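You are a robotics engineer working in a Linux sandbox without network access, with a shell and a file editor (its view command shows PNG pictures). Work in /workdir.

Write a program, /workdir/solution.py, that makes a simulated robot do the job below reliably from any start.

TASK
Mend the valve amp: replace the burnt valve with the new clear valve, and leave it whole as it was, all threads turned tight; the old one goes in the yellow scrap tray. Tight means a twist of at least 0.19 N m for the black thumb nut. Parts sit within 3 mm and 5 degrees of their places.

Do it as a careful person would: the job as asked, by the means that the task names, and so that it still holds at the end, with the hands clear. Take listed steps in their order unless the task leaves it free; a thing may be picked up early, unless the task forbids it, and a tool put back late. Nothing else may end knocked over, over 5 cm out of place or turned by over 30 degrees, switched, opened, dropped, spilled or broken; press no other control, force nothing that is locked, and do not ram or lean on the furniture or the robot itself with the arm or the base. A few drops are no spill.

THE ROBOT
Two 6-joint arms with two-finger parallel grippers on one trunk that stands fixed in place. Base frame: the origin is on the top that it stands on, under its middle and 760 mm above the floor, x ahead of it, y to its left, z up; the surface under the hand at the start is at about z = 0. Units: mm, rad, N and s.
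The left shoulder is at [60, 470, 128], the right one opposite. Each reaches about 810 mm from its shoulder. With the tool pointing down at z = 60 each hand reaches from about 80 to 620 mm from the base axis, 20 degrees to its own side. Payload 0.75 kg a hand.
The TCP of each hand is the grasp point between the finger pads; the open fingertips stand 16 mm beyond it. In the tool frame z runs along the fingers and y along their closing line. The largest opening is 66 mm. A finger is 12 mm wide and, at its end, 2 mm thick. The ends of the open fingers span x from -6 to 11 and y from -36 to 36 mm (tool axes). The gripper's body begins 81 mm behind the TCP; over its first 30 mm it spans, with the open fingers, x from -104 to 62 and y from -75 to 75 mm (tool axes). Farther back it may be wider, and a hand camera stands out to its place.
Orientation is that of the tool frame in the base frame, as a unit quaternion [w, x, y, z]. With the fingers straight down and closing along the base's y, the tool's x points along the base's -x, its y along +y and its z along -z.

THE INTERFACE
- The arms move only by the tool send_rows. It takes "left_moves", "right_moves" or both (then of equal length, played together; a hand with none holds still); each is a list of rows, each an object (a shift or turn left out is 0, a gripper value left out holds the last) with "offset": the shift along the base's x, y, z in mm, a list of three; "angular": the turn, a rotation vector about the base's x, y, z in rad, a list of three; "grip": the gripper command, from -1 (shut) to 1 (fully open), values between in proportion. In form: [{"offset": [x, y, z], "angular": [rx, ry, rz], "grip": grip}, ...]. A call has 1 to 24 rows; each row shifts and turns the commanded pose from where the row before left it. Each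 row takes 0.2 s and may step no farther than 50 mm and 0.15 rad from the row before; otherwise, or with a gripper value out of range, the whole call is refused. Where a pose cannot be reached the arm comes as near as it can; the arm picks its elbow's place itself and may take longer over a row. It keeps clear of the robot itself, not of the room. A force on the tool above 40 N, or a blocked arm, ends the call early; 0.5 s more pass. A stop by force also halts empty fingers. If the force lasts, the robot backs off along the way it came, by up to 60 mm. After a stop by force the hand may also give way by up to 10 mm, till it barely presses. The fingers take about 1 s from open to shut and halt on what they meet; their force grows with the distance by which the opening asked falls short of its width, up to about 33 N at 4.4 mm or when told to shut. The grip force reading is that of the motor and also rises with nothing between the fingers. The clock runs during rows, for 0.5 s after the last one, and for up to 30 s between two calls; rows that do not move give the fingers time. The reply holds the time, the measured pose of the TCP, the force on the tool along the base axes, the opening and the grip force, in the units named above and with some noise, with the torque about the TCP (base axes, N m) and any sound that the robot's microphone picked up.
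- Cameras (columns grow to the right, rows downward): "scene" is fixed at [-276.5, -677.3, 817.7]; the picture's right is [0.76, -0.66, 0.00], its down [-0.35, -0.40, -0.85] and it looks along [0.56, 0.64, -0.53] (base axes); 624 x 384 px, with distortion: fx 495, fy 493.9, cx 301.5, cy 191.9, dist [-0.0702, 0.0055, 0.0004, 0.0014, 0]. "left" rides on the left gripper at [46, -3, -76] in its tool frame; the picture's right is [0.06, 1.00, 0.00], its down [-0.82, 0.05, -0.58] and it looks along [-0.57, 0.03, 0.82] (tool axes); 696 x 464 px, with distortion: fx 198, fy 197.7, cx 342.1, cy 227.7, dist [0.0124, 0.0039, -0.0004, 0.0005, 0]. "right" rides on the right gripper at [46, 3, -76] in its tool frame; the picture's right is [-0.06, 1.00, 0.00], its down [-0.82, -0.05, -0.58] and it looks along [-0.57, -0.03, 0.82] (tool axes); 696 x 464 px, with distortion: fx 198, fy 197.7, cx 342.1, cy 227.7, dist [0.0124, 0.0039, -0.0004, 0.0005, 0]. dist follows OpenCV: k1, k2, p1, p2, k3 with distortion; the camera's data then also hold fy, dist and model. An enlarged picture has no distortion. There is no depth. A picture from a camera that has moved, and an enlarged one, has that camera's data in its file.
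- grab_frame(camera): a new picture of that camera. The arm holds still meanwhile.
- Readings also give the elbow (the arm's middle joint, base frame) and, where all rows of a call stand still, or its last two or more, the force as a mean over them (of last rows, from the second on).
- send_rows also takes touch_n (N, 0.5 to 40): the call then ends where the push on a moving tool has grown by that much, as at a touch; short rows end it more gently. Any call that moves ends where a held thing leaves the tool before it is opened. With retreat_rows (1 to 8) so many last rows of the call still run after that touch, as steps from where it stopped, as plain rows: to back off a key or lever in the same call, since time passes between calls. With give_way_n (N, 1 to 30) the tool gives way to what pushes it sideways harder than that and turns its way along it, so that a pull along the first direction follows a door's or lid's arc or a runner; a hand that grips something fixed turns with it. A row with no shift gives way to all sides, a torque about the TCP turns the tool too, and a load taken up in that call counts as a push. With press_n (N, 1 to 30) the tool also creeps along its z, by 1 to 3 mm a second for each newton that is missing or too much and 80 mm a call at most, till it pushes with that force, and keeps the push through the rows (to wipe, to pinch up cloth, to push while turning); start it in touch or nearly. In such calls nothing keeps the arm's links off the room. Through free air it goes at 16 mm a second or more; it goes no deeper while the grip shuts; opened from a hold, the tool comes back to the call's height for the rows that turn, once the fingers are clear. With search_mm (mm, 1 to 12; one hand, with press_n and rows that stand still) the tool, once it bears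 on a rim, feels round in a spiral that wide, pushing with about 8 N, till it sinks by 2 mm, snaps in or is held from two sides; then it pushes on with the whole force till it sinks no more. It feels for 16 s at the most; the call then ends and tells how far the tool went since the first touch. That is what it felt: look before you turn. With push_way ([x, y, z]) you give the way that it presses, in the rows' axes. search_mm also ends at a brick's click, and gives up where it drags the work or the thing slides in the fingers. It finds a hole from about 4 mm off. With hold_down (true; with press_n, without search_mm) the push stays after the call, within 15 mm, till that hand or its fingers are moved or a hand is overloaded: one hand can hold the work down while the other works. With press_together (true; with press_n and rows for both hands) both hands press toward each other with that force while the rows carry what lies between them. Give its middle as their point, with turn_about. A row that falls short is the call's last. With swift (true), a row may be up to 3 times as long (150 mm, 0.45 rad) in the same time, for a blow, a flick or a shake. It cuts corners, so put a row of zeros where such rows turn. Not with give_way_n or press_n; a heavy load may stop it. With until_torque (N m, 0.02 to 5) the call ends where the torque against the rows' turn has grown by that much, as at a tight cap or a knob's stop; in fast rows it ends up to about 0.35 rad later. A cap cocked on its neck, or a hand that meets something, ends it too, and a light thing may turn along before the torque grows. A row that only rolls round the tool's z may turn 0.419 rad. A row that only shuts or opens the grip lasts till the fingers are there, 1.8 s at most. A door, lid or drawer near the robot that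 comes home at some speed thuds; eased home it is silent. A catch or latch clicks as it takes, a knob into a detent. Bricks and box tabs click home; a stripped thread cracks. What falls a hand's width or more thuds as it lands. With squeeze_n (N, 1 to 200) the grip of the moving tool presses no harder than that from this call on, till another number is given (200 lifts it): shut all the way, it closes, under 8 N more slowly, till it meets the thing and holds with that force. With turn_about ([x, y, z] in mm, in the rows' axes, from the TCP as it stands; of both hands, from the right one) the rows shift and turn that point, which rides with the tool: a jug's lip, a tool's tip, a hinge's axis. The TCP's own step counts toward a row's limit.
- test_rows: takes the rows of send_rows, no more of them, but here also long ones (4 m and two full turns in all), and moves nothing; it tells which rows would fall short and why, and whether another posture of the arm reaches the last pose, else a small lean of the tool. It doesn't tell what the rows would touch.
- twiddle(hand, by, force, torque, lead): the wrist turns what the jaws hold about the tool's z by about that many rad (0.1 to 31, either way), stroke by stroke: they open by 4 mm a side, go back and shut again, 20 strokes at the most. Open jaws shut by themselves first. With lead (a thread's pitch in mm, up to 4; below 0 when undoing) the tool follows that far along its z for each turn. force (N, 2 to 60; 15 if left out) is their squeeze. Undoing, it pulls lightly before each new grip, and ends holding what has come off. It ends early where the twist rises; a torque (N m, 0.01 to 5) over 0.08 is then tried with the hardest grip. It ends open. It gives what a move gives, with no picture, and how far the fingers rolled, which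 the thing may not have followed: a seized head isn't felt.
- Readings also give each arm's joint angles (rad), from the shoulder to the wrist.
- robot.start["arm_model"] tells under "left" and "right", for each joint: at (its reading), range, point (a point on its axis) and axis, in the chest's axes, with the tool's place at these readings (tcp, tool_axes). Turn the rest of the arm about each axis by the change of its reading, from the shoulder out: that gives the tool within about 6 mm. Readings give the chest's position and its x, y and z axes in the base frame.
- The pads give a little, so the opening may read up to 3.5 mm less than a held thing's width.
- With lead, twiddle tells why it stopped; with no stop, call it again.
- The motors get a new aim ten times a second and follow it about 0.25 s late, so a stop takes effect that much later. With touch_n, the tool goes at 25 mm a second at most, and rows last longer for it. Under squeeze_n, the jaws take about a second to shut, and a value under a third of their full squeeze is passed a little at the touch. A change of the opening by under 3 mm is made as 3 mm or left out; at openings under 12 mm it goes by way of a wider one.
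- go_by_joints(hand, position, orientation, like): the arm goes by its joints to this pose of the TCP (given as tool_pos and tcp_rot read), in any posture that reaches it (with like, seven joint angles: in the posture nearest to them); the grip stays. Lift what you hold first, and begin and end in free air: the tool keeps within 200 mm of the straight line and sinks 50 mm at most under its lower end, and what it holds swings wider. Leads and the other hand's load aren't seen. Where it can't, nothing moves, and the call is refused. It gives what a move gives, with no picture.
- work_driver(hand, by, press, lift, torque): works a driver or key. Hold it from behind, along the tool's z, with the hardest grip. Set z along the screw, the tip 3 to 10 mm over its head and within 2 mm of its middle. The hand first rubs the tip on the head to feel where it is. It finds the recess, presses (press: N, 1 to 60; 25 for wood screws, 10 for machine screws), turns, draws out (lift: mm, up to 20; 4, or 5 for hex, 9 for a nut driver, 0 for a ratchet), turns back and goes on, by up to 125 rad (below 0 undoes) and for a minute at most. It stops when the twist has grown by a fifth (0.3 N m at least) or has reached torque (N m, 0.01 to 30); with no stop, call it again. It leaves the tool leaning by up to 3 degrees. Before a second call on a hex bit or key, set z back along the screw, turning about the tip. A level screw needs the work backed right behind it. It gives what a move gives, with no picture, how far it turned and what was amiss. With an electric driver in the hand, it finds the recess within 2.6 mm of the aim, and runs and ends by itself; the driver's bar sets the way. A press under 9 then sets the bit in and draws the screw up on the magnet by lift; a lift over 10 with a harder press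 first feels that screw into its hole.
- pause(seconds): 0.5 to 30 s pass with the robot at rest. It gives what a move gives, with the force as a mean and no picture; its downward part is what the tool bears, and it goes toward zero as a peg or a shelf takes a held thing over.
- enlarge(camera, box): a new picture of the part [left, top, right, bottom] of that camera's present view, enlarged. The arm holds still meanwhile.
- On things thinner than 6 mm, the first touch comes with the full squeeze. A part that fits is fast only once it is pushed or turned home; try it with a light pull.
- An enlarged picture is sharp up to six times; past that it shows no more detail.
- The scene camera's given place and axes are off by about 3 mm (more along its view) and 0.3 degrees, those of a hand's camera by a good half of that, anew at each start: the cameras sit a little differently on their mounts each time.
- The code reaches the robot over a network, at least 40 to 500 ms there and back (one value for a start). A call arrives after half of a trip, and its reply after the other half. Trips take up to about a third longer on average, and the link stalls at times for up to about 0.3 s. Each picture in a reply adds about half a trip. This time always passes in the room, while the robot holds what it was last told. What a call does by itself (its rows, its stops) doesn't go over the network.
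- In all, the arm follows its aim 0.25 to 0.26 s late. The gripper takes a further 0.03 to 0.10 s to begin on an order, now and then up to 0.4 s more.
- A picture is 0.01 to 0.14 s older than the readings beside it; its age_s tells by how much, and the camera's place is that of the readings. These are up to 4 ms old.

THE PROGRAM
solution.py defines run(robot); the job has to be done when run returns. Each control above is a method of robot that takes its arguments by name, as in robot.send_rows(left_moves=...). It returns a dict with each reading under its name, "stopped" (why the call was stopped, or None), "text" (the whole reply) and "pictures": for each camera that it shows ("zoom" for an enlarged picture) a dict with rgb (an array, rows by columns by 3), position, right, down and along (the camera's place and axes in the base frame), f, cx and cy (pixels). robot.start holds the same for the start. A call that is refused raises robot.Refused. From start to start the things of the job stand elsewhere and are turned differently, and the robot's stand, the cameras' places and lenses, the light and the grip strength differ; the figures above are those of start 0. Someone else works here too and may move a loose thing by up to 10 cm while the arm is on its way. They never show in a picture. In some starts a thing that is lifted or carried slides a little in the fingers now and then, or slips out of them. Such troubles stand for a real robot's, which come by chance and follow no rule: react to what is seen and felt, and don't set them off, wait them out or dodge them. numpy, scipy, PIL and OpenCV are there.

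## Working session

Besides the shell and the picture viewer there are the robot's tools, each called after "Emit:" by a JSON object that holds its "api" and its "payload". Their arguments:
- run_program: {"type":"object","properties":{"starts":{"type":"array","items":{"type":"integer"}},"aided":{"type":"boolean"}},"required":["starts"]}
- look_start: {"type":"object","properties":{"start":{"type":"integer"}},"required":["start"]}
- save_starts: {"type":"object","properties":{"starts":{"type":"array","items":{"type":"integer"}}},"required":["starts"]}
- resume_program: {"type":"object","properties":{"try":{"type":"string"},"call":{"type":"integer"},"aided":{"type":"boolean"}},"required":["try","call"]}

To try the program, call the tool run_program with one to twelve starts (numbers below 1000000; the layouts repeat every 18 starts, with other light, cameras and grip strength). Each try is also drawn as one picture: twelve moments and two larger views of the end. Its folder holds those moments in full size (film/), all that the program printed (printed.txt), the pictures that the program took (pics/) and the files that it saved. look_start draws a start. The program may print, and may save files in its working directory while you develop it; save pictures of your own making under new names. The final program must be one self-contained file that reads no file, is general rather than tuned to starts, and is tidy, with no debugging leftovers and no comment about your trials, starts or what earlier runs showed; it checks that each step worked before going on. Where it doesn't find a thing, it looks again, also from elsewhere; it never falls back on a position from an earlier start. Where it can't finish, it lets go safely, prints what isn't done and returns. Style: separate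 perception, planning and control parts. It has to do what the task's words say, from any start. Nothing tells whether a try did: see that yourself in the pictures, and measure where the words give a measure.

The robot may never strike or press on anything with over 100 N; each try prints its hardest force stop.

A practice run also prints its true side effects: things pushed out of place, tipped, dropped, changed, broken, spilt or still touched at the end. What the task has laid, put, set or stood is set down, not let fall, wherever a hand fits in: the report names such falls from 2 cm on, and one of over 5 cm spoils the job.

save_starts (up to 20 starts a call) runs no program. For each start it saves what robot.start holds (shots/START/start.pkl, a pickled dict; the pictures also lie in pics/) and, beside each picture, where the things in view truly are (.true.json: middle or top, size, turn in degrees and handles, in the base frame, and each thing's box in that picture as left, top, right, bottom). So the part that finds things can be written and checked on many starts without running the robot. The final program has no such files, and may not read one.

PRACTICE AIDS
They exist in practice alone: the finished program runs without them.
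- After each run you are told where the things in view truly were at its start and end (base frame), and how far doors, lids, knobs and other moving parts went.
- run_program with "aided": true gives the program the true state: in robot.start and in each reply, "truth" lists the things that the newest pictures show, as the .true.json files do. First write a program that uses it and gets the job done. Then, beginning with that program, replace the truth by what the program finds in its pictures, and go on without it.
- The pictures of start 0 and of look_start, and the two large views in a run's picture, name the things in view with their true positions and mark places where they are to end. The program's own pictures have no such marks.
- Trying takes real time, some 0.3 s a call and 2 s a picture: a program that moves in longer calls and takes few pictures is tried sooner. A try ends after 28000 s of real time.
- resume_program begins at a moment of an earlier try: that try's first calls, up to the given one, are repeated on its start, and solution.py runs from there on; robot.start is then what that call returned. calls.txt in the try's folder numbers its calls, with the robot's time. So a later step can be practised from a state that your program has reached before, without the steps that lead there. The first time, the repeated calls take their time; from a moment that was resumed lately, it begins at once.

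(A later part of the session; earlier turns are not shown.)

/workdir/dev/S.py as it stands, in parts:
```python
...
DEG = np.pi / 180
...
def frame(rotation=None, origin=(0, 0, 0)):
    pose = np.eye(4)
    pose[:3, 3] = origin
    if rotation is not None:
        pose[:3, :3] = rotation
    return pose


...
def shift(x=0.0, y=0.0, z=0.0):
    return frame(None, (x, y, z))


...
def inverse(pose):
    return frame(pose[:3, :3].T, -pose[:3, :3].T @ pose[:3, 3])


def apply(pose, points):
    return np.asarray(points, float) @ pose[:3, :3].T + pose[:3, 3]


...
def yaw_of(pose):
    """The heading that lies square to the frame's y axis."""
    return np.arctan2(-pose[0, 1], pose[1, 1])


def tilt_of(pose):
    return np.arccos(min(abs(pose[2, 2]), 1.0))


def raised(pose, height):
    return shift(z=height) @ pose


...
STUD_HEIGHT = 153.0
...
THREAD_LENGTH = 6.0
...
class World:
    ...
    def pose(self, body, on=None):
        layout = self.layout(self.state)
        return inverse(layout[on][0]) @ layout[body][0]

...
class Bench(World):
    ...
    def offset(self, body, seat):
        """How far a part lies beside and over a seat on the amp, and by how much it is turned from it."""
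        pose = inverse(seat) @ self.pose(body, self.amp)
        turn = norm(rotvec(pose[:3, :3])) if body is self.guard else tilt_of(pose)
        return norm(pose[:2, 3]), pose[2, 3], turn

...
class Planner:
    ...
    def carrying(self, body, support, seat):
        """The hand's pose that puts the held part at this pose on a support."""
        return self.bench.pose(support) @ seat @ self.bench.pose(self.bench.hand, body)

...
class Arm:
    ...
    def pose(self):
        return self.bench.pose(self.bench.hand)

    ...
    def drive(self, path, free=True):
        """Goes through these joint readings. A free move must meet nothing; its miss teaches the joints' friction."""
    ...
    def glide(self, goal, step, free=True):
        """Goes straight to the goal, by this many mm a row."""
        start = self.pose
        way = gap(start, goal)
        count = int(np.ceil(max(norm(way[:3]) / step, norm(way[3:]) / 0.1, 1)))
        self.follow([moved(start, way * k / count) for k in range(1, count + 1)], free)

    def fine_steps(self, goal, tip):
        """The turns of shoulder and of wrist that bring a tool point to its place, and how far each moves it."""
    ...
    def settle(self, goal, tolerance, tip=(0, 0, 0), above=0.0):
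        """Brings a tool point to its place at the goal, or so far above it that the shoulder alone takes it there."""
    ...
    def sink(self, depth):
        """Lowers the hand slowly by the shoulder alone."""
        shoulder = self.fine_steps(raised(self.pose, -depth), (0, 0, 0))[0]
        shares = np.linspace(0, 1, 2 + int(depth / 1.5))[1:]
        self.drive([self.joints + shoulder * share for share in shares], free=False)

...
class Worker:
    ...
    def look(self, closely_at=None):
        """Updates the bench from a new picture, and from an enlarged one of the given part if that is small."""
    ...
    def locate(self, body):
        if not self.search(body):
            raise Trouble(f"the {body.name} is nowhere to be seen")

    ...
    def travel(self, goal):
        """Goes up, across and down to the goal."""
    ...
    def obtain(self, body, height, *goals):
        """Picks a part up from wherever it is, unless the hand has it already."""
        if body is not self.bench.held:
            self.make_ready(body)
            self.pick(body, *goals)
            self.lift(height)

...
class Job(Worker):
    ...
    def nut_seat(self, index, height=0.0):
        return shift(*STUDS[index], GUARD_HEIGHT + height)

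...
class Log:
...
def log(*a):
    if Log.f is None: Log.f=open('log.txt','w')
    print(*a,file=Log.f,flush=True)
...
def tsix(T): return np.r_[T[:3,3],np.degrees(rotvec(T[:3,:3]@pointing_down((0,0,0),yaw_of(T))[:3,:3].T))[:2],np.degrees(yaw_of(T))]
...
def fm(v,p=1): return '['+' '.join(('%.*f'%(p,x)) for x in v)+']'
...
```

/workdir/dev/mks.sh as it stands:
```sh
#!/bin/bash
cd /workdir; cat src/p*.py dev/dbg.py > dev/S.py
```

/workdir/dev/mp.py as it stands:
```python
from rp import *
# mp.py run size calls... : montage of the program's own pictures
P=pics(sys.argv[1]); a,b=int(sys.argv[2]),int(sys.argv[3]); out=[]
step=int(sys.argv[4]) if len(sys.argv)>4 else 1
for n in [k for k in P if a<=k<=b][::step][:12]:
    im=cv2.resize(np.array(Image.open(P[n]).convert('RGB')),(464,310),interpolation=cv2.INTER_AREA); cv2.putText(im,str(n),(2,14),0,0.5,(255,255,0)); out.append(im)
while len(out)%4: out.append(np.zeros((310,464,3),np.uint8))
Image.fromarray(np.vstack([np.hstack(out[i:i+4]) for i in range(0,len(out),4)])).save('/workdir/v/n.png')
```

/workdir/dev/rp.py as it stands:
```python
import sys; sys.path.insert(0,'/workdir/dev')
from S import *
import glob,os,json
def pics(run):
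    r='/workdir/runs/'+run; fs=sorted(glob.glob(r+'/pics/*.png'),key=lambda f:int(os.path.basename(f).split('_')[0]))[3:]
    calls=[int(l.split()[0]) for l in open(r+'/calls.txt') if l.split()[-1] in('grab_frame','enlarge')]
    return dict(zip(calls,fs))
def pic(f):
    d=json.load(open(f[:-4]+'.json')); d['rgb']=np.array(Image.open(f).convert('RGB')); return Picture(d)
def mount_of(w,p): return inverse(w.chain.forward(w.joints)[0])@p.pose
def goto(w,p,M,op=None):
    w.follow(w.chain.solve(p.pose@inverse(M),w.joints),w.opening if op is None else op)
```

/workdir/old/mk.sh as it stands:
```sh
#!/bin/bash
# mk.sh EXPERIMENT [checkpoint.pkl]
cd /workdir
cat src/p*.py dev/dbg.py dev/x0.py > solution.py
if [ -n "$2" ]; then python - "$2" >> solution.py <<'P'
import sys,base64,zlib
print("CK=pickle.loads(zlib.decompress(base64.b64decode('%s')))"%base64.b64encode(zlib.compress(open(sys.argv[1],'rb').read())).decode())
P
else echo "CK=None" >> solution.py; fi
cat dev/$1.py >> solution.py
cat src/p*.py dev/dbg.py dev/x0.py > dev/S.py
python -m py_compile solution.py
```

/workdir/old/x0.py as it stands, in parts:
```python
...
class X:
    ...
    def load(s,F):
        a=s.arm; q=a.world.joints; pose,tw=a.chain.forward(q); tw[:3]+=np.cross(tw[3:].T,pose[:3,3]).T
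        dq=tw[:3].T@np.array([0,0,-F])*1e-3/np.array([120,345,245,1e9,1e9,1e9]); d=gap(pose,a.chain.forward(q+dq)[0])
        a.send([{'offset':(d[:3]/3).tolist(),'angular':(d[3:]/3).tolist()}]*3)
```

```bash
cd /workdir/dev && bash mks.sh >/dev/null 2>&1; cd /workdir && bash dev/mks.sh; cd dev; cat > tz.py <<'E'
from rp import *
run=sys.argv[1]; a,b=int(sys.argv[2]),int(sys.argv[3])
P=pics(run)
M=None
calls={int(l.split()[0]):l.split()[-1] for l in open('/workdir/runs/'+run+'/calls.txt') if l.split()[0].isdigit()}
R=np.array([[0.06,1,0],[-0.82,0.05,-0.58],[-0.57,0.03,0.82]]).T
u,_,vt=np.linalg.svd(R); M=frame(u@vt,(46,-3,-76))
for n,f in P.items():
    if a<=n<=b and calls[n]=='grab_frame':
        p=pic(f); T=p.pose@inverse(M)
        print(n,T[:3,3].round(1),round(tilt_of(T@np.diag([1,-1,-1,1]))/DEG,1),round(yaw_of(T)/DEG,1))
E
python tz.py 091_start247 300 680
```

```text
304 [239.7 152.9 158.6] 1.6 -90.9
308 [240.2 151.6 197.8] 1.5 -91.4
311 [230.1 420.9  63.2] 1.8 -14.9
315 [230.1 419.   32.2] 1.5 -14.7
321 [224.7 421.9  58.7] 1.9 -14.9
323 [240.   66.1 200.8] 2.1 -61.2
326 [240.5  63.8 193.3] 1.7 -61.1
333 [239.6  62.9 184. ] 2.2 -61.0
336 [239.1  63.7 188.8] 1.6 -61.0
342 [239.   64.5 183.1] 1.8 -61.1
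345 [238.9  66.4 190.9] 1.4 -61.1
352 [239.8  64.7 183.8] 1.2 -61.1
355 [236.6  65.5 191.5] 1.5 -61.0
364 [239.4  60.9 184. ] 2.3 -61.1
367 [238.2  61.9 190.3] 1.5 -61.3
376 [238.7  62.1 183.8] 1.3 -61.0
379 [238.3  64.1 192. ] 1.5 -61.1
386 [240.6  62.8 183.8] 1.3 -61.1
389 [238.1  67.5 188.9] 1.4 -61.1
397 [239.3  62.  183.9] 2.2 -61.1
400 [238.   62.8 188.6] 1.8 -61.0
404 [237.9  62.2 183.8] 1.4 -60.9
407 [239.1  63.3 190. ] 1.6 -61.1
411 [241.1  62.3 183.9] 1.2 -61.1
414 [241.2  66.3 190.6] 1.4 -61.3
421 [240.3  65.6 183.7] 1.6 -60.7
426 [247.1 158.1 337.6] 1.6 -1.9
428 [237.7  68.2 201.8] 2.1 -61.0
431 [237.9  64.4 191.6] 1.8 -61.3
440 [240.7  61.5 183.6] 1.6 -61.1
443 [239.4  63.8 190.7] 1.5 -61.1
449 [239.1  64.2 183.4] 1.6 -61.1
452 [239.1  66.9 190.1] 1.4 -61.2
462 [239.3  64.6 183.5] 1.6 -61.1
465 [237.4  66.3 190.7] 1.5 -61.0
469 [238.1  64.4 183.2] 1.6 -61.0
472 [238.2  64.7 189. ] 1.6 -61.4
481 [240.2  61.  183.7] 1.7 -61.1
484 [241.8  65.7 191.7] 1.5 -60.8
493 [240.3  63.6 183.7] 1.9 -61.1
496 [236.4  66.5 189. ] 1.7 -61.0
505 [238.1  65.2 182. ] 1.6 -60.9
508 [235.8  64.3 190.5] 1.5 -61.5
514 [238.1  61.3 183.7] 1.4 -60.9
517 [240.3  62.1 191.5] 1.6 -61.3
527 [242.3  61.1 183.7] 1.2 -61.2
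530 [240.6  67.9 188.9] 1.6 -61.3
539 [241.8  65.6 183.8] 1.5 -60.9
544 [247.9 160.4 337.9] 1.5 -1.4
546 [236.9  67.9 199.2] 1.9 -61.2
549 [238.4  64.1 190.9] 1.9 -61.1
558 [239.3  63.1 183.7] 1.5 -60.9
561 [238.3  65.7 189.9] 1.6 -61.2
566 [239.3  64.2 183.5] 1.4 -61.0
569 [239.6  66.2 190.2] 1.8 -61.2
578 [240.7  63.3 183.7] 1.5 -61.0
581 [238.8  64.4 189.8] 1.5 -61.0
588 [238.2  64.7 183. ] 1.5 -61.0
591 [238.9  63.7 189. ] 1.6 -61.0
600 [237.8  64.7 183.6] 1.8 -61.0
603 [238.5  65.  189.1] 1.7 -61.1
607 [239.7  65.1 183.5] 1.6 -61.1
610 [238.9  69.1 190.9] 1.4 -61.1
614 [238.   66.1 183.1] 1.6 -60.9
617 [235.9  62.9 189. ] 1.7 -61.3
626 [237.4  63.  183.7] 1.3 -61.0
629 [242.4  63.8 189.5] 1.7 -61.1
638 [241.4  61.3 183.7] 1.9 -61.1
641 [240.2  67.5 190. ] 1.5 -61.0
646 [241.3  65.1 183.7] 1.5 -60.9
651 [247.  159.4 338.5] 1.7 -1.4
653 [238.2  68.2 203.2] 1.4 -61.3
656 [238.3  65.4 194.2] 1.7 -61.0
665 [239.   64.6 183.4] 1.6 -60.8
668 [238.2  65.7 190.8] 1.6 -61.3
677 [239.1  64.4 183. ] 1.6 -61.3
680 [238.6  67.3 189.3] 1.6 -61.2
```

```bash
cd /workdir/dev && python tz.py 091_start247 675 730; sed -n 675,700p ../runs/091_start247/calls.txt | tr '\n' ';'; python mp.py 091_start247 315 346; grep -n "STUD\|THREAD\|NUT" ../src/p2_parts.py
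```

```text
677 [239.1  64.4 183. ] 1.6 -61.3
680 [238.6  67.3 189.3] 1.6 -61.2
686 [239.3  66.8 183.6] 1.5 -61.0
689 [236.4  66.6 189.9] 1.6 -61.3
694 [238.4  65.8 177.4] 1.8 -61.2
698 [238.5  61.8 178.8] 2.0 97.6
706 [237.9  60.4 176.9] 2.5 97.0
713 [239.1  60.7 175.2] 2.1 97.4
720 [238.7  60.8 176.4] 2.2 97.2
726 [238.2  60.7 176.7] 2.2 97.2
675 804.5 s send_rows;676 806.4 s send_rows;677 806.5 s grab_frame;678 808.3 s send_rows;679 809.3 s send_rows;680 809.5 s grab_frame;681 809.8 s enlarge;682 811.0 s send_rows;683 812.0 s send_rows;684 813.0 s send_rows;685 814.8 s send_rows;686 815.0 s grab_frame;687 816.8 s send_rows;688 817.8 s send_rows;689 817.9 s grab_frame;690 818.2 s enlarge;691 819.4 s send_rows;692 821.4 s send_rows;693 822.5 s send_rows;694 822.6 s grab_frame;695 823.8 s send_rows;696 825.0 s send_rows;697 827.0 s send_rows;698 827.1 s grab_frame;699 828.4 s send_rows;700 829.4 s send_rows;59:STUDS = ((-25.0, -92.0), (-25.0, 92.0))
60:STUD_HEIGHT = 153.0
73:NUT_RADIUS = 12.25
74:NUT_HEIGHT = 12.0
75:THREAD_LENGTH = 6.0
76:THREAD_PITCH = 1.0
103:       *(Solid(cylinder(5.4, [CHASSIS_HEIGHT, GUARD_HEIGHT - 3], at), "any", 3) for at in STUDS),
104:       *(Solid(cylinder(3, [GUARD_HEIGHT - 3, STUD_HEIGHT - 1.5], at)) for at in STUDS),
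105:       *(Solid(cylinder(2.05, [STUD_HEIGHT], at), "light", 1.5) for at in STUDS)]
106:GUARD_HOLES = [Solid(cylinder(3.7, [-GUARD_PLATE], (0, y)), "dark", 5, facing=-UP) for _, y in STUDS]
112:NUT = [Solid(cylinder(NUT_RADIUS, [0, NUT_HEIGHT]), "any", 6),
113:       Solid(cylinder(NUT_RADIUS, [NUT_HEIGHT]), "any", 3),
114:       Solid(cylinder(3.2, [NUT_HEIGHT]), "dark", 3)]
```

View /workdir/v/n.png

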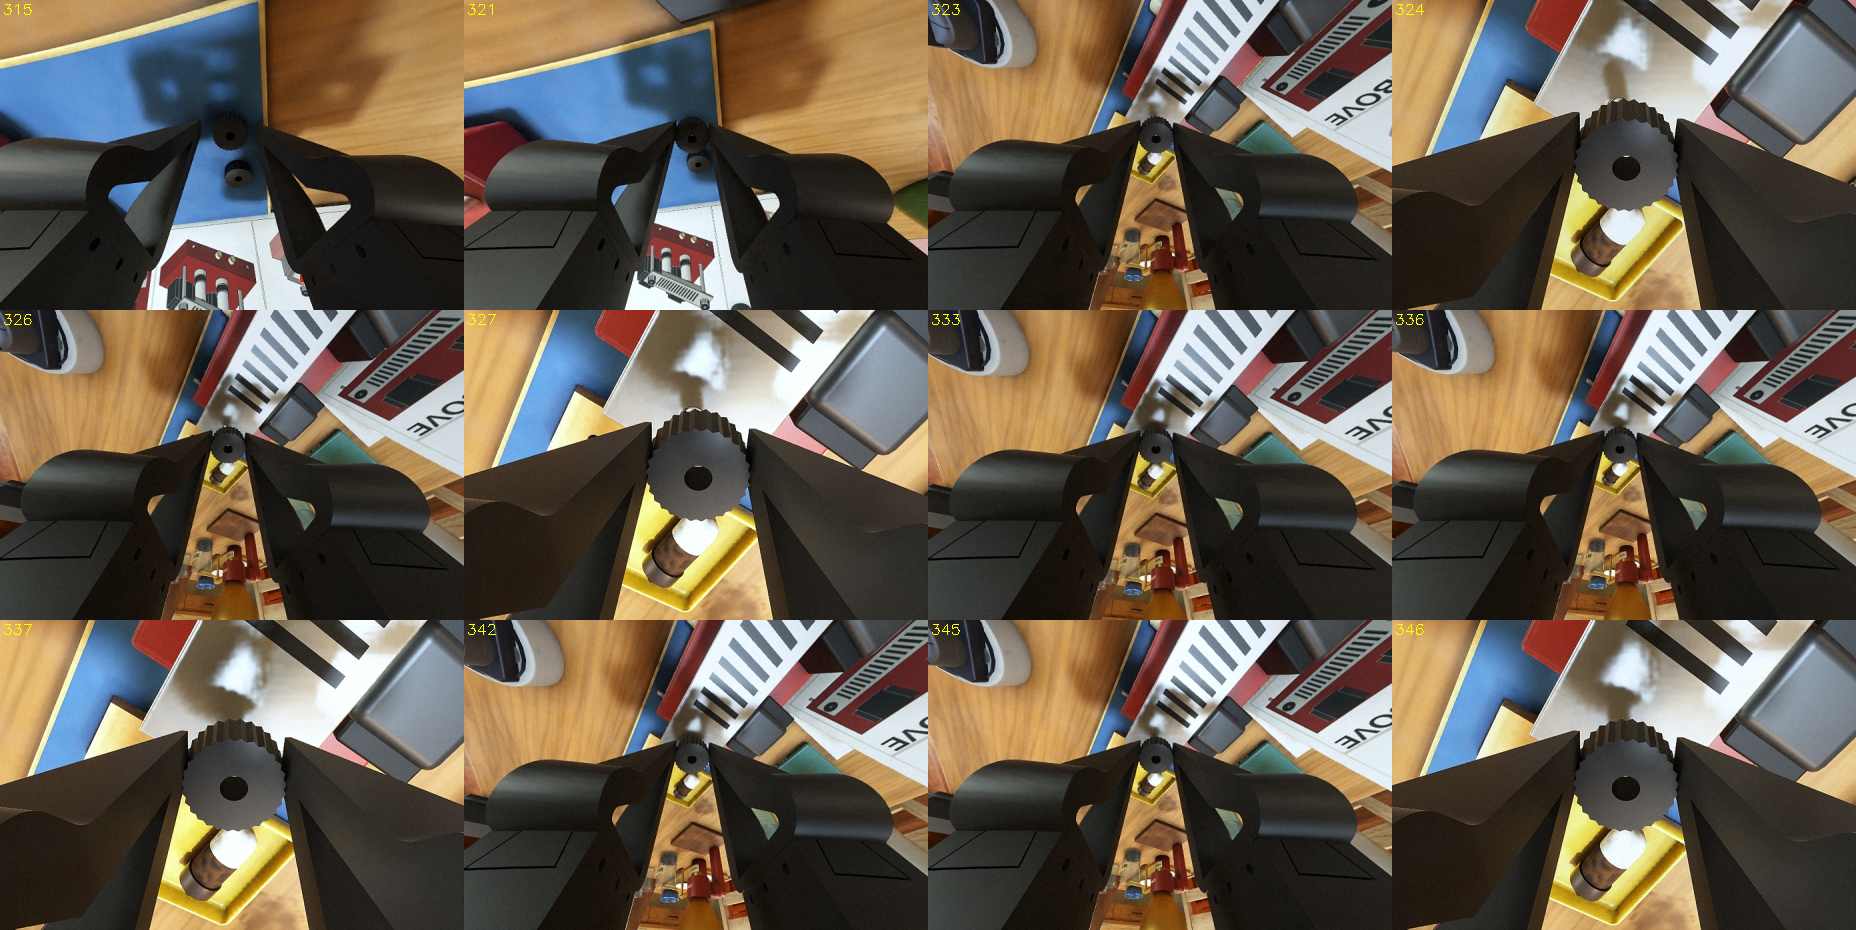

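```bash
cd /workdir/dev && cat > tries.py <<'E'
from rp import *
R=np.array([[0.06,1,0],[-0.82,0.05,-0.58],[-0.57,0.03,0.82]]).T
u,_,vt=np.linalg.svd(R); M=frame(u@vt,(46,-3,-76))
for r in sorted(glob.glob('/workdir/runs/*start2[0-9][0-9]')):
    run=os.path.basename(r)
    if int(run[:3])<int(sys.argv[1]): continue
    try: P=pics(run)
    except Exception as e: print(run,'err'); continue
    calls={int(l.split()[0]):l.split()[-1] for l in open(r+'/calls.txt') if l.split()[0].isdigit()}
    seq=[]
    for n,f in P.items():
        if calls[n]!='grab_frame': continue
        d=json.load(open(f[:-4]+'.json'))
        T=frame(np.array([d['right'],d['down'],d['along']]).T,d['position'])@inverse(M)
        seq.append((n,T[:3,3],calls.get(n+1)=='enlarge'))
    N=max(calls)
    out=[]
    for name,c in (('n0',(240,58)),('n1',(240,242))):
        out.append(sum(1 for n,p,e in seq if n>N*0.4 and e and norm(p[:2]-c)<15 and 180<p[2]<198))
    out.append(sum(1 for n,p,e in seq if e and norm(p[:2]-(240,114))<12 and 100<p[2]<150))
    print(run,N,out)
E
python tries.py 0
```

```text
043_start201 493 [1, 1, 1]
043_start202 507 [1, 2, 1]
043_start203 572 [0, 0, 0]
043_start204 495 [1, 1, 1]
044_start203 506 [2, 1, 1]
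056_start205 506 [3, 1, 1]
056_start206 457 [1, 1, 1]
056_start207 474 [1, 1, 2]
056_start208 470 [2, 1, 2]
056_start209 461 [1, 1, 1]
056_start210 506 [2, 1, 2]
064_start211 542 [2, 4, 1]
064_start212 549 [2, 2, 2]
064_start213 490 [1, 1, 1]
064_start214 510 [2, 1, 1]
064_start215 561 [1, 0, 0]
064_start216 491 [1, 1, 1]
064_start217 493 [2, 1, 1]
064_start218 516 [1, 2, 2]
064_start219 493 [1, 2, 1]
064_start220 513 [2, 1, 1]
064_start221 501 [1, 1, 0]
064_start222 572 [5, 1, 1]
065_start215 27 [0, 0, 0]
067_start215 472 [1, 1, 1]
067_start218 499 [2, 1, 1]
067_start221 455 [1, 1, 1]
067_start222 506 [1, 3, 1]
068_start223 527 [3, 2, 1]
068_start224 717 [2, 2, 1]
068_start225 504 [1, 1, 0]
068_start226 535 [1, 2, 1]
068_start227 492 [1, 1, 1]
068_start228 534 [4, 2, 1]
068_start229 474 [1, 1, 1]
068_start230 524 [2, 2, 1]
068_start231 567 [0, 0, 0]
068_start232 507 [1, 2, 2]
068_start233 517 [4, 1, 1]
068_start234 513 [4, 1, 1]
069_start223 495 [1, 1, 1]
069_start224 482 [1, 1, 1]
069_start229 518 [2, 1, 1]
069_start231 526 [4, 1, 1]
070_start229 383 [0, 0, 0]
071_start229 376 [0, 0, 0]
072_start231 180 [0, 0, 0]
073_start231 429 [0, 0, 0]
074_start231 222 [0, 0, 0]
075_start231 394 [0, 0, 0]
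076_start231 207 [0, 0, 0]
077_start231 266 [0, 0, 0]
078_start231 586 [0, 0, 0]
079_start231 740 [0, 0, 0]
083_start235 483 [2, 2, 1]
083_start236 473 [1, 1, 1]
083_start237 490 [1, 1, 1]
083_start238 505 [1, 2, 1]
083_start239 484 [1, 1, 1]
083_start240 501 [1, 1, 1]
083_start241 463 [1, 1, 1]
083_start242 491 [1, 1, 2]
083_start243 504 [2, 1, 1]
083_start244 519 [2, 1, 1]
083_start245 501 [1, 2, 1]
083_start246 506 [4, 1, 1]
091_start247 873 [31, 1, 3]
091_start248 525 [2, 1, 3]
091_start249 500 [1, 1, 1]
091_start250 497 [1, 1, 1]
091_start251 518 [1, 2, 1]
091_start252 494 [1, 2, 1]
091_start253 506 [2, 2, 1]
091_start254 507 [1, 2, 2]
091_start255 513 [3, 1, 1]
091_start256 542 [3, 1, 1]
091_start257 555 [1, 1, 1]
091_start258 497 [1, 1, 2]
092_start247 414 [2, 0, 1]
092_start257 430 [1, 0, 1]
```

```bash
cd /workdir && cat src/p2_parts.py | sed -n 1,175p; grep -n "Hold(" src/p4_planning.py; grep -rl "search_mm" runs/*/solution.py bak 2>/dev/null | head
```

```text
# ======================================================================================
# The parts: their shapes, each in its own frame with z up
# ======================================================================================

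class Solid:
    """A convex piece of a part, or a flat marking on it.

    The cue says how its outline stands out in a picture (None: it only hides other things);
    clear is how far from that outline, in mm, no other edge can be taken for it.
    Only an opaque solid hides what lies behind it. A marking shows only to the side that it is facing.
    """

    def __init__(self, points, cue=None, clear=0.0, opaque=True, facing=UP):
        self.points, self.cue, self.clear, self.opaque = np.array(points, float), cue, clear, opaque
        self.planes, self.skin, self.facing = None, self.points, facing
        if np.ptp(self.points[:, 2]) > 0:
            hull = ConvexHull(self.points)
            self.planes = np.unique(hull.equations.round(5), axis=0)
            steps = np.ceil(np.ptp(self.points, axis=0).max() / 5)
            mixes = [(a, b, steps - a - b) for a in np.arange(steps + 1) for b in np.arange(steps + 1 - a)]
            skin = (np.array(mixes) / steps @ self.points[hull.simplices]).reshape(-1, 3)
            self.skin = skin[np.unique(np.round(skin / 5), axis=0, return_index=True)[1]]


def box(half_x, half_y, heights, at=(0, 0), radius=0.0):
    """The corners of a box whose upright edges may be rounded."""
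    angles = np.radians([a + b for a in (0, 90, 180, 270) for b in (1, 30, 60, 89)])
    ways = np.column_stack([np.cos(angles), np.sin(angles)])
    rim = at + np.sign(ways) * (half_x - radius, half_y - radius) + radius * ways
    return [(x, y, z) for x, y in np.unique(rim, axis=0) for z in heights]


def soft_box(half_x, half_y, heights, at, radius):
    """The corners of a box whose upright and upper edges are rounded."""
    points = box(half_x, half_y, heights[:1], at, radius)
    for angle in np.radians([0, 30, 60, 90]):
        inset = radius * (1 - np.cos(angle))
        points += box(half_x - inset, half_y - inset, [heights[1] - radius * (1 - np.sin(angle))], at, radius - inset)
    return points


def lathe(profile, at=(0, 0)):
    angles = np.arange(32) * np.pi / 16
    return [(at[0] + r * np.cos(a), at[1] + r * np.sin(a), z) for r, z in profile for a in angles]


def cylinder(radius, heights, at=(0, 0)):
    return lathe([(radius, z) for z in heights], at)


MAT_HALF = (95.4, 295.1)
MAT_HEIGHT = 11.0
BLOCK_AT = (-44.8, -185.0)
BLOCK_HEIGHT = 14.1
CHASSIS_HALF = (69.95, 114.75)
CHASSIS_HEIGHT = 50.3
STUDS = ((-25.0, -92.0), (-25.0, 92.0))
STUD_HEIGHT = 153.0
SOCKETS = ((-25.0, -36.0), (-25.0, 36.0))
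SOCKET_HEIGHT = 62.5
GUARD_AT = (-25.0, 0.0)
GUARD_HALF = (23.9, 105.85)
GUARD_HEIGHT = 141.0
GUARD_PLATE = 2.2
GUARD_DEPTH = 13.0
FLANGES = ((-22.55, 0.0), (22.55, 0.0))
FLANGE_HALF = (1.35, 70.0)
SLOTS = range(-7, 8)
SLOT_HALF = (15.92, 1.94)
SLOT_PITCH = 9.0
NUT_RADIUS = 12.25
NUT_HEIGHT = 12.0
THREAD_LENGTH = 6.0
THREAD_PITCH = 1.0
VALVE_RADIUS = 15.8
GLASS_RADIUS = 14.45
VALVE_HEIGHT = 68.0
SOOT_HEIGHT = 42.0
PIN_LENGTH = 11.5
CONTACT_LENGTH = 8.5
VALVE_MIDDLE = (VALVE_HEIGHT - PIN_LENGTH) / 2
TRAY_HALF = (50.0, 55.0)
TRAY_FLOOR = 4.0
TRAY_HEIGHT = 22.0
FINGER_REACH = 15.7

# The straight edges of a finger as the hand's camera sees them, in the tool frame with the hand shut.
FINGER_EDGES = np.array([[(18.1, 22.5, -32.2), (8.8, 4.0, 12.75)],
                         [(5.0, 0.0, FINGER_REACH), (0.5, 0.0, FINGER_REACH)],
                         [(-3.3, 0.55, 10.55), (-25.3, 6.6, -50.5)]])

BOARD = [Solid(box(*MAT_HALF, [0]), "blue", 60),
         Solid(box(23.9, 23.9, [0, BLOCK_HEIGHT], BLOCK_AT), "warm", 15)]
AMP = [Solid(soft_box(*CHASSIS_HALF, [7.7, CHASSIS_HEIGHT], (0, 0), 3), "red", 60),
       Solid(box(7, 100, [14, 34], (-77, 0))),
       *(Solid(box(20.5, 31.6, [CHASSIS_HEIGHT, 95.1], (43, y), 1), "dark", 4) for y in (-55, 55)),
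       *(Solid(soft_box(25, 21.7, [CHASSIS_HEIGHT, 101], (43, y), 6)) for y in (-55, 55)),
       *(Solid(cylinder(17.1, [CHASSIS_HEIGHT, SOCKET_HEIGHT], at)) for at in SOCKETS),
       *(Solid(cylinder(17.1, [SOCKET_HEIGHT], at), "light", 4) for at in SOCKETS),
       *(Solid(cylinder(4.6, [SOCKET_HEIGHT], at), "dark", 2.5) for at in SOCKETS),
       *(Solid(cylinder(5.4, [CHASSIS_HEIGHT, GUARD_HEIGHT - 3], at), "any", 3) for at in STUDS),
       *(Solid(cylinder(3, [GUARD_HEIGHT - 3, STUD_HEIGHT - 1.5], at)) for at in STUDS),
       *(Solid(cylinder(2.05, [STUD_HEIGHT], at), "light", 1.5) for at in STUDS)]
GUARD_HOLES = [Solid(cylinder(3.7, [-GUARD_PLATE], (0, y)), "dark", 5, facing=-UP) for _, y in STUDS]
GUARD = [Solid(box(*GUARD_HALF, [-GUARD_PLATE, 0]), "any", 8),
         *(Solid(box(*FLANGE_HALF, [-GUARD_DEPTH, -GUARD_PLATE], at)) for at in FLANGES),
         *(Solid(box(*SLOT_HALF, [0], (0, SLOT_PITCH * slot)), "dark", 2.5) for slot in SLOTS),
         *(Solid(box(*FLANGE_HALF, [0.5 - GUARD_DEPTH], at), "any", 3, facing=-UP) for at in FLANGES),
         *GUARD_HOLES]
NUT = [Solid(cylinder(NUT_RADIUS, [0, NUT_HEIGHT]), "any", 6),
       Solid(cylinder(NUT_RADIUS, [NUT_HEIGHT]), "any", 3),
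       Solid(cylinder(3.2, [NUT_HEIGHT]), "dark", 3)]
BULB = [(13, 15), (GLASS_RADIUS, 17.5), (GLASS_RADIUS, 56), (12.5, 63), (3, VALVE_HEIGHT)]
VALVE = [Solid(cylinder(VALVE_RADIUS, [0, 15]), "dark", 4),
         Solid(lathe(BULB), "any", 4)]
CLEAR_VALVE = [VALVE[0],
               Solid(lathe(BULB), "any", 3, opaque=False),
               Solid(lathe([(12, 51), *BULB[2:]])),
               Solid(cylinder(8.8, [23.5, 50.5]), "any", 1.5)]
TRAY = [Solid(box(*TRAY_HALF, [0, TRAY_FLOOR])),
        *(Solid(box(2, TRAY_HALF[1], [0, TRAY_HEIGHT], (side * (TRAY_HALF[0] - 2), 0))) for side in (-1, 1)),
        *(Solid(box(TRAY_HALF[0], 2, [0, TRAY_HEIGHT], (0, side * (TRAY_HALF[1] - 2)))) for side in (-1, 1))]
19:NUT_HOLD = Hold(19.0, 2 * NUT_RADIUS - 1, 40, 22, 0.0, NUT_HEIGHT, range(0, 360, 15))
20:GUARD_HOLD = Hold(5.0, 2 * GUARD_HALF[0], 66, 28, GUARD_DEPTH, 0.0, (-90, 90))
21:FLANGE_HOLD = Hold(5.0, GUARD_DEPTH, 44, 28, 0.0, 0.0, (-90, 90))
22:VALVE_HOLD = Hold(52.0, 2 * GLASS_RADIUS - 1, 46, 200, PIN_LENGTH, VALVE_HEIGHT, range(0, 360, 15))
23:POKE = Hold(19.0, 0, 0, 22, 0.0, NUT_HEIGHT, range(90, 271, 15))
runs/009_start0/solution.py
runs/010_start0/solution.py
runs/010_start7/solution.py
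runs/011_start0/solution.py
runs/012_start0/solution.py
runs/013_start0/solution.py
runs/014_start0/solution.py
runs/015_start0/solution.py
runs/016_start0/solution.py
runs/017_start0/solution.py
```

```bash
cd /workdir && cat dev/mk.sh; cat dev/dev_tail.py 2>/dev/null || ls dev; ls runs/092_start247 | grep ck
```

```text
#!/bin/bash
# mk.sh [-c checkpoint.pkl] [-s last step] [-x experiment]
cd /workdir
cat src/p*.py dev/dbg.py > dev/S.py; cp dev/S.py solution.py
while getopts c:s:x:d: o; do case $o in
c) python - "$OPTARG" >> solution.py <<'P'
import sys,base64,zlib
print("CK=zlib.decompress(base64.b64decode('%s'))"%base64.b64encode(zlib.compress(open(sys.argv[1],'rb').read())).decode())
P
;;
s) echo "STOP_AFTER=$OPTARG" >> solution.py;;
d) echo "DROPS=$OPTARG" >> solution.py;;
x) cat dev/$OPTARG.py >> solution.py;;
esac; done
python -m py_compile solution.py
S.py
dbg.py
ed.py
l2.sh
l3.sh
lg.sh
lint.py
mk.sh
mks.sh
mont.py
mp.py
pc.py
plot.py
rp.py
shares.py
show_c.py
slides.py
t1.py
t10.py
t11.py
t12.py
t13.py
t14.py
t15.py
t16.py
t17.py
t18.py
t19.py
t2.py
t20.py
t21.py
t22.py
t23.py
t24.py
t25.py
t26.py
t27.py
t28.py
t29.py
t3.py
t30.py
t31.py
t32.py
t33.py
t34.py
t35.py
t36.py
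t37.py
t38.py
t39.py
t4.py
t40.py
t41.py
t42.py
t43.py
t44.py
t45.py
t46.py
t47.py
t48.py
t49.py
t5.py
t50.py
t51.py
t6.py
t7.py
t8.py
t9.py
t_b.py
t_bn.py
t_nd.py
t_rc.py
t_rv.py
t_sh.py
t_vb.py
t_vc.py
t_vd.py
t_vg.py
t_vm.py
t_y.py
tries.py
tslides.py
tz.py
v.py
vcases.pkl
vres.pkl
x1.py
x2.py
x3.py
x4.py
x5.py
x6.py
ck000.pkl
ck005.pkl
ck082.pkl
ck161.pkl
ck183.pkl
ck187.pkl
ck220.pkl
ck256.pkl
ck287.pkl
ck300.pkl
ck414.pkl
```

```bash
cd /workdir && cat dev/dbg.py; cat dev/x6.py; cat dev/ed.py; ls dev/x*; grep -n "def offset" -A14 src/p3_perception.py; grep -n "def carrying" -A10 src/p4_planning.py
```

```text
# ---------------------------------------------------------------- development only
import pickle, base64, zlib, time, io, traceback
from PIL import Image
np.set_printoptions(precision=2,suppress=True,linewidth=170)
class Log:
    f=None; n=0; truth=None; job=None; save=True
def log(*a):
    if Log.f is None: Log.f=open('log.txt','w')
    print(*a,file=Log.f,flush=True)
def six(T): return np.r_[T[:3,3],np.degrees(rotvec(T[:3,:3]))]
def tsix(T): return np.r_[T[:3,3],np.degrees(rotvec(T[:3,:3]@pointing_down((0,0,0),yaw_of(T))[:3,:3].T))[:2],np.degrees(yaw_of(T))]
def dsix(d): return np.r_[d[:3],np.degrees(d[3:])]
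def fm(v,p=1): return '['+' '.join(('%.*f'%(p,x)) for x in v)+']'
class Spy:
    def __init__(s,robot,first=0): s.r=robot; s.start=robot.start; s.Refused=robot.Refused; Log.n=first; Log.truth=robot.start.get('truth')
    def __getattr__(s,name):
        f=getattr(s.r,name)
        def call(**k):
            r=f(**k); Log.n+=1
            if r.get('truth'): Log.truth=r['truth']
            if name not in('grab_frame','enlarge'):
                side='right' if 'right_moves' in k or k.get('hand')=='right' else 'left'
                rows=k.get(side+'_moves'); a=name
                if rows:
                    a='%dr %s %.2f'%(len(rows),fm(np.sum([w.get('offset',[0,0,0]) for w in rows],0)),np.sum([w.get('angular',[0,0,0]) for w in rows],0)[2])
                    if 'grip' in rows[0]: a+=' g%.0f'%((rows[0]['grip']+1)*33)
                    a+=''.join(' %s=%s'%(x,y) for x,y in k.items() if not x.endswith('_moves'))
                log('#%d'%Log.n,a,'t',r.get('t'),'p',fm(r[side+'_tool_pos']),'J6 %.3f'%r[side+'_joint angles'][6],'F',fm(r[side+'_wrist_force']),'T',fm(r[side+'_torque'],2),'op',r.get(side+'_opening'),r.get(side+'_grip_force'),
                    ('STOP '+r['stopped'][:110]) if r['stopped'] else '',{x:y for x,y in r.items() if x not in KNOWN and not x.startswith(('left_','right_','left joints','right joints','stopped'))} or '')
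            return r
        return call
KNOWN={'stops so far','stopped','text','t','chest position','chest axes','pictures','truth','taken'}
def draw(fit,fn=None,k=1):
    im=np.clip(fit.picture.rgb,0,255).astype(np.uint8)
    if k!=1: im=cv2.resize(im,None,fx=k,fy=k,interpolation=cv2.INTER_CUBIC)
    lay=fit.world.layout(fit.state)
    for e in fit.edges:
        err,_,noise=fit.misfit(e,lay); uv=e.pixels+err[:,None]*e.normals
        for a,g in zip(uv,e.found&(abs(err)<2*noise)):
            x,y=np.round((a+.5)*k-.5).astype(int); im[max(y,0):y+2,max(x,0):x+2]=(0,255,0) if g else (255,0,255)
    if fn: Image.fromarray(im).save(fn)
    return im
G=globals()
class Pk(pickle.Pickler):
    def persistent_id(s,o):
        if isinstance(o,Spy): return '@robot'
        if isinstance(o,type) and G.get(o.__name__) is o and o.__module__==Body.__module__: return o.__name__
        for n in('BOARD','AMP','GUARD','NUT','VALVE','CLEAR_VALVE','TRAY'):
            if o is G[n]: return n
def dumps(o):
    b=io.BytesIO(); Pk(b).dump(o); return b.getvalue()
def loads(data,robot=None):
    class U(pickle.Unpickler):
        def persistent_load(s,n): return robot if n=='@robot' else G[n]
    d=U(io.BytesIO(data)).load(); w=d['world'] if 'world' in d else d['job'].bench
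    for b in w.bodies: b.kind=b.name.split()[-1]; b.last_seen=getattr(b,'last_seen',np.zeros(3))
    w.spare.solids=CLEAR_VALVE
    if 'job' in d: old='loose' not in d['job'].__dict__; d['step']={6:5,7:6}.get(d['step'],d['step']) if old else d['step']; d['job'].__dict__.setdefault('loose',d['job'].__dict__.get('unparked',set())); d['job'].arm.__dict__.setdefault('shut',False)
    return d
def save_look(world,pic,tag=''):
    if not Log.save: return
    name='L%03d%s'%(Log.n,tag)
    Image.fromarray(pic.rgb.astype(np.uint8)).save(name+'.png',compress_level=1)
    open(name+'.pkl','wb').write(dumps(dict(world=world,truth=Log.truth,pic={k:v for k,v in pic.__dict__.items() if k!='rgb'})))
def load_look(name):
    d=loads(open(name+'.pkl','rb').read()); p=Picture.__new__(Picture); p.__dict__.update(d['pic']); p.rgb=np.array(Image.open(name+'.png').convert('RGB'),np.float32); p.truth=d['truth']
    return d['world'],p
def checkpoint(job,step):
    a=job.arm; r,w=a.reply,getattr(a,'whole',None); a.reply={k:v for k,v in r.items() if k!='pictures'}; a.whole=None
    open('ck%03d.pkl'%Log.n,'wb').write(dumps(dict(job=job,n=Log.n,step=step))); a.reply,a.whole=r,w
def short(b,w): return 'solid' if isinstance(b,Solid) else {'thumb nut':'nut%d'%(b is w.nuts[1]),'fitted valve':'v%d'%(b is w.valves[1]),'burnt valve':'burnt','new valve':'new'}.get(b.name,b.name)
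def truth(*names):
    for t in (Log.truth or []):
        if any(n in t['name'] for n in names): log('   T',t['name'],t.get('centre',t.get('top')),t.get('yaw'),t.get('tilt'))
def instrument():
    def after(cls,name,report,before=None):
        f=getattr(cls,name)
        def g(s,*a,**k):
            m=before(s,*a) if before else None
            r=f(s,*a,**k); report(s,m,r,*a); return r
        setattr(cls,name,g)
    def pre(w,pic,*a):
        save_look(w,pic); return w.pose(w.hand,w.amp)
    def post(w,h0,fit,pic):
        held=[b for b in w.parts if b.parent is w.hand]
        log('#%d look'%Log.n,' '.join('%s:%d/%.2f'%(short(b,w),*fit.agreement(b)) for b in w.parts if fit.agreement(b)[0]>7),'| hand',fm(tsix(w.pose(w.hand,w.amp))),'corr',fm(dsix(gap(h0,w.pose(w.hand,w.amp)))),
            *(('| held',fm(six(w.pose(held[0],w.amp))),'grip',fm(tsix(w.pose(w.hand,held[0])))) if held else ()))
        if held:
            p=w.pose(held[0])[:3,3]; c=[t for t in (Log.truth or []) if held[0].name.split()[-1] in t['name'] and 'centre' in t and 'amp' not in t['name']]
            if c: t=min(c,key=lambda t: norm(np.array(t['centre'][:2])-p[:2])); log('   T',t['name'],t['centre'],t['yaw'],t['tilt'])
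    after(Bench,'update',post,pre)
    after(Bench,'discover',lambda w,m,r,p: log('   discover',r,fm(six(w.pose(w.board))),fm(six(w.pose(w.amp,w.board))),fm(np.degrees(w.state[:6]))),lambda w,p: save_look(w,p,'d'))
    after(Bench,'calibrate',lambda w,m,r,p: log('   calibrate',fm(six(w.pose(w.camera,w.hand)),2)))
    after(Bench,'find_tray',lambda w,m,r,p: log('   tray',r,fm(six(w.pose(w.tray,w.board)))))
    after(Bench,'gloss',lambda w,m,r,p,v: log('   gloss',short(v,w),r),lambda w,p,v: save_look(w,p,'g'))
    after(Bench,'tray_floor',lambda w,m,r,p: log('   tray_floor',r),lambda w,p: save_look(w,p,'t'))
    after(Bench,'patches',lambda w,m,r,b,p: log('   patches',short(b,w),[fm((w.pose(w.board)@x)[:3,3],0) for x in r]),lambda w,b,p: save_look(w,p,'s'))
    after(Bench,'confirm',lambda w,m,r,pl,p,sh: r and (log('   confirm',r,fm(six(w.pose(pl[0][0]))),'mid',fm(w.middle(pl[0][0]))),truth(pl[0][0].name.split()[-1])),lambda w,pl,p,sh: save_look(w,p,'c'))
    after(Fit,'shows',lambda f,m,r,b,*a: r or b is f.world.held or log('   not shown',short(b,f.world),'%d/%.2f'%f.agreement(b)))
    after(Arm,'settle',lambda a,m,r,goal,tol,tip=(0,0,0),*k: log('   settled',fm(dsix(gap(a.pose,goal))),'beside %.2f'%a.fine_steps(goal,tip)[3],'sag',fm(a.friction.state[:,0]*1e3,0),'play',fm(a.friction.state[:,1]*1e3,0)))
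    after(Arm,'send',lambda a,m,r,*k: a.lag() is None or log('      lag',fm(a.lag()*1e3,0)))
    after(Arm,'bear',lambda a,m,r,line,force: log('   bear',force,fm(dsix(gap(a.pose,line)))))
    after(Bench,'offset',lambda w,m,r,b,seat: log('   offset',short(b,w),'%.1f %.1f %.1f'%(r[0],r[1],r[2]/DEG)))
    for n in('travel','reach','lift','release','park','insert','regrip','retreat','survey','spot','lay','let_go','stand_up','shove','tip_flat','turn_over'):
        for cls in(Worker,Job):
            if n in cls.__dict__: after(cls,n,lambda *a: None,lambda *a,n=n: log('-',n))
    after(Job,'turn_nut',lambda j,m,r,*a: log('   turned %.3f twist %.2f'%(r,j.arm.twist)))
    go=Worker.go
    def dropping(s,*corners):
        b=s.bench.held
        if b and Log.step in DROPS and len(corners)>1:
            kind,amount=DROPS.pop(Log.step); arm=s.arm; log('** TEST',kind,amount)
            if kind=='drop': arm.glide(raised(arm.pose,amount),10)
            if kind=='mid': go(s,*corners[:-2],moved(s.planner.over(arm.pose),gap(s.planner.over(arm.pose),s.planner.over(corners[-1]))*amount))
            arm.grip(arm.opening+14); arm.call('pause',seconds=1.5); arm.grip(0); s.check_hold()
        return go(s,*corners)
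    Worker.go=dropping
    steps=Job.steps
    def numbered(job):
        Log.job=job
        def wrap_step(i,name,f):
            def g():
                log('== STEP',i,name,'call',Log.n); checkpoint(job,i); Log.step=i
                if i>STOP_AFTER: raise SystemError('stop')
                try: f()
                except Trouble as e: log('!! TROUBLE',type(e).__name__,e); raise
            return g
        return [(n,wrap_step(i,n,f)) for i,(n,f) in enumerate(steps(job))][Log.first:]
    Job.steps=numbered
Log.first=0; Log.step=-1; DROPS={}; STOP_AFTER=99; CK=None; EXPERIMENT=None
plain_run=run
def run(robot):
    instrument(); t0=time.process_time()
    if CK:
        spy=Spy(robot); d=loads(CK,spy); Log.n=d['n']; Log.first=d['step']; job=d['job']
        if 'left_tool_pos' in robot.start: job.arm.reply=robot.start
        Job.__new__=lambda cls,r: job; Job.__init__=lambda s,r: None
    else: spy=Spy(robot)
    try:
        if EXPERIMENT: EXPERIMENT(job if CK else Job(spy))
        else: plain_run(spy)
    except SystemError: pass
    except Exception: log(traceback.format_exc()); print(traceback.format_exc()[-600:])
    log('cpu',time.process_time()-t0)
def EXPERIMENT(job):
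    arm,b=job.arm,job.bench
    for name,step in job.steps()[:4]:
        if not job.attempt(step): print('not done',name); return
    rng=np.random.default_rng(int(abs(arm.pose[0,3])*1000))
    for k in range(7):
        share,back=round(rng.uniform(0,1),2),int(rng.integers(2))
        checkpoint(job,3); print('stage',share,back,end=' ')
        try: stage(job,share,back)
        except Trouble as e: print('real',e)
        if not recover(job): return
def sub(f,a,b):
    f='/workdir/'+f; s=open(f).read(); assert s.count(a)==1,(f,a,s.count(a)); open(f,'w').write(s.replace(a,b))
def between(f,a,b,new):
    f='/workdir/'+f; s=open(f).read(); i=s.index(a); j=s.index(b,i) if b else len(s); open(f,'w').write(s[:i]+new+s[j:])
dev/x1.py
dev/x2.py
dev/x3.py
dev/x4.py
dev/x5.py
dev/x6.py
180:    def carrying(self, body, support, seat):
181-        """The hand's pose that puts the held part at this pose on a support."""
182-        return self.bench.pose(support) @ seat @ self.bench.pose(self.bench.hand, body)
183-
184-    def turned(self, body, support, seat, obstacles, *later):
185-        """A seat for the held part, turned about the vertical as suits the present grip and any later ones best.
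186-
187-        Also gives the room that it leaves the hand.
188-        """
189-        middle, base = apply(seat, self.bench.middle(body, body)), self.bench.pose(support)
190-        grips, hold = [self.bench.pose(self.bench.hand, body), *later], self.hold(body)
```

```bash
cd /workdir && cat > dev/x7.py <<'E'
def stir(arm,depth,radius,tip,roll,turns=3,n=23):
    down=arm.fine_steps(raised(arm.pose,-depth),(0,0,0))[0]
    side=np.array([arm.fine_steps(shift(*v)@arm.pose,tip)[2] for v in np.eye(3)[:2]])
    path=[]
    for k in range(1,n+1):
        a=2*np.pi*turns*k/n; r=radius*(0.25+0.75*k/n)
        path.append(arm.joints+down+r*np.array([np.cos(a),np.sin(a)])@side+np.eye(6)[5]*roll*(-1)**k)
    path.append(arm.joints+down)
    arm.drive(path,free=False)
VARIANTS={'spiral2.5':(4,2.5,0.0),'roll':(4,0.0,0.06),'both2.5':(4,2.5,0.06),'spiral4':(4,4.0,0.0)}
def EXPERIMENT(job):
    Log.save=False
    arm,bench=job.arm,job.bench; index=Log.first-9; nut=bench.nuts[index]
    job.locate(nut); seat=job.nut_seat(index,THREAD_LENGTH); job.obtain(nut,5)
    seat=job.planner.seat(nut,bench.amp,seat); depth=STUD_HEIGHT-seat[2,3]; body=nut
    aim=lambda h,n=(0,0): job.planner.carrying(body,bench.amp,shift(*n,h)@seat)
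    job.travel(aim(depth+25)); job.look(body)
    res={k:[] for k in VARIANTS}
    for mag,ang in [(1.0,0),(1.0,180),(1.5,90),(1.5,270),(2.0,45),(2.0,225)]:
      for name,(push,radius,roll) in VARIANTS.items():
        nudge=mag*np.cos(ang*DEG),mag*np.sin(ang*DEG)
        log('** TRY',name,mag,ang)
        arm.glide(aim(depth+6,nudge),6); job.look(body)
        tip=apply(bench.pose(body,bench.hand),(0,0,0))
        arm.settle(aim(depth,nudge),0.35,tip,above=4)
        arm.sink(bench.offset(body,seat)[1]-depth+5)
        h0=bench.offset(body,seat)[1]; p=bench.pose(body,bench.amp)[:2,3]-seat[:2,3]; h1=None
        if h0>depth-2:
            stir(arm,push,radius,tip,roll); h1=bench.offset(body,seat)[1]
        job.look(); height=bench.offset(body,seat)[1]
        res[name].append('%s %.1f>%s'%(fm(p),h0,'%.1f'%h1 if h1 is not None else '-'))
        log('** RES',name,res[name][-1],'grip',fm(tsix(bench.pose(bench.hand,nut))))
        arm.glide(raised(arm.pose,depth+12-height),3,free=False)
    for k,v in res.items(): print(k,' | '.join(v))
E
bash dev/mk.sh -c runs/092_start247/ck300.pkl -x x7
```

```text
(no output)
```

Emit:
{"api": "resume_program", "payload": {"try": "092_start247", "call": 300, "aided": true}}

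```text
start 247: the program ran to its end; ended at 796 s after 287 calls; force stops 0; side effects: amp nut1 is still touched; picture: runs/093_start247/film.png
truly, at the start (base frame, mm): red valve amp middle [258.0, 150.0, 88.0], turned -90.0 degrees; steel valve guard middle [240.0, 150.0, 146.0], turned -90.0 degrees; clear valve middle [240.0, 186.0, 103.0], turned -90.0 degrees; clear valve middle [220.0, -35.0, 54.0], turned -90.0 degrees; black thumb nut middle [240.0, 242.0, 158.0], turned -90.0 degrees; black thumb nut middle [240.0, 58.0, 158.0], turned -90.0 degrees; burnt valve middle [240.0, 114.0, 103.0], turned -90.0 degrees; amp scrap top [309.0, -82.0, 15.0], turned -90.0 degrees; music box lid middle [268.0, -630.0, 80.0], turned to -0.0 degrees (shut 0.0, open 100.0); coffee mill crank middle [490.0, -383.0, 101.0], turned to 0.0 degrees (shut 0.0, open 360.0); coffee bean jar middle [470.0, -470.0, 50.0], turned -90.0 degrees; valve amp leaflet middle [464.0, 356.0, 133.0], turned -90.0 degrees; music box crank middle [280.0, -657.0, 40.0], turned to 0.0 degrees (shut 0.0, open 360.0); music box middle [270.0, -630.0, 38.0], turned -90.0 degrees; coffee pot middle [270.0, -263.0, 45.0], turned 90.0 degrees; soda stand head middle [530.0, 70.0, 385.0], slid to 0.0 (shut 0.0, open 150.0)
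truly, at the end (base frame, mm): red valve amp middle [258.0, 149.0, 88.0], turned -90.0 degrees; steel valve guard middle [241.0, 148.0, 146.0], turned -90.0 degrees; clear valve middle [240.0, 185.0, 103.0], turned -90.0 degrees; clear valve middle [240.0, 113.0, 103.0], turned -90.0 degrees; black thumb nut middle [274.0, 419.0, 17.0], turned -116.0 degrees; black thumb nut middle [241.0, 49.0, 186.0], turned -127.0 degrees; burnt valve middle [309.0, -78.0, 31.0], turned -173.0 degrees; amp scrap top [309.0, -83.0, 15.0], turned -90.0 degrees; repair work board middle [265.0, 149.0, 13.0], turned -90.0 degrees; yellow scrap tray middle [309.0, -83.0, 22.0], turned -90.0 degrees; music box lid middle [268.0, -630.0, 80.0], turned to -0.0 degrees (shut 0.0, open 100.0); coffee mill crank middle [490.0, -383.0, 101.0], turned to 0.0 degrees (shut 0.0, open 360.0); soda bottle middle [520.0, -60.0, 98.0], turned 90.0 degrees; coffee bean jar middle [470.0, -470.0, 50.0], turned -90.0 degrees; music box crank middle [280.0, -657.0, 40.0], turned to 0.0 degrees (shut 0.0, open 360.0); music box middle [270.0, -630.0, 38.0], turned -90.0 degrees
truly, parts that move: music box lid turns from 0 (shut) to 100 (open) degrees: -0 at the start, -0 to -0 on the way, -0 at the end; coffee mill crank turns from 0 (shut) to 360 (open) degrees: 0 at the start, 0 to 0 on the way, 0 at the end; music box crank turns from 0 (shut) to 360 (open) degrees: 0 at the start, 0 to 0 on the way, 0 at the end; soda stand head slides from 0 (shut) to 150 (open) mm: 0 at the start, 0 to 0 on the way, 0 at the end; soda siphon stand gas button slides from 0 (shut) to 6 (open) mm: -0 at the start, -0 to -0 on the way, -0 at the end
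spiral2.5 [0.9 -1.4] 5.7>5.6 | [-0.0 -1.5] 5.2>-0.5 | [-0.0 0.4] 2.0>- | [0.4 -3.3] 5.7>5.8 | [1.5 -0.4] 5.6>5.9 | [-1.2 -1.4] 5.3>5.4
roll [1.6 -1.2] 6.2>6.0 | [-0.4 -0.8] 5.1>-0.2 | [0.4 0.8] 5.1>1.2 | [1.2 -1.7] 5.7>5.2 | [1.6 0.8] 5.6>5.6 | [-1.1 -2.3] 5.8>5.6
both2.5 [-0.1 -0.5] 1.7>- | [-0.4 -0.5] 3.9>- | [0.5 1.1] 4.8>1.0 | [0.8 -2.7] 5.8>5.9 | [1.9 0.7] 5.5>4.1 | [-0.8 -1.4] 5.4>5.1
spiral4 [1.1 -1.1] 5.9>3.3 | [-0.8 -0.6] 1.8>- | [-0.2 0.3] 2.6>- | [-0.4 -0.5] 1.5>- | [2.5 -0.2] 5.5>5.6 | [-1.5 -2.0] 5.8>5.8
```

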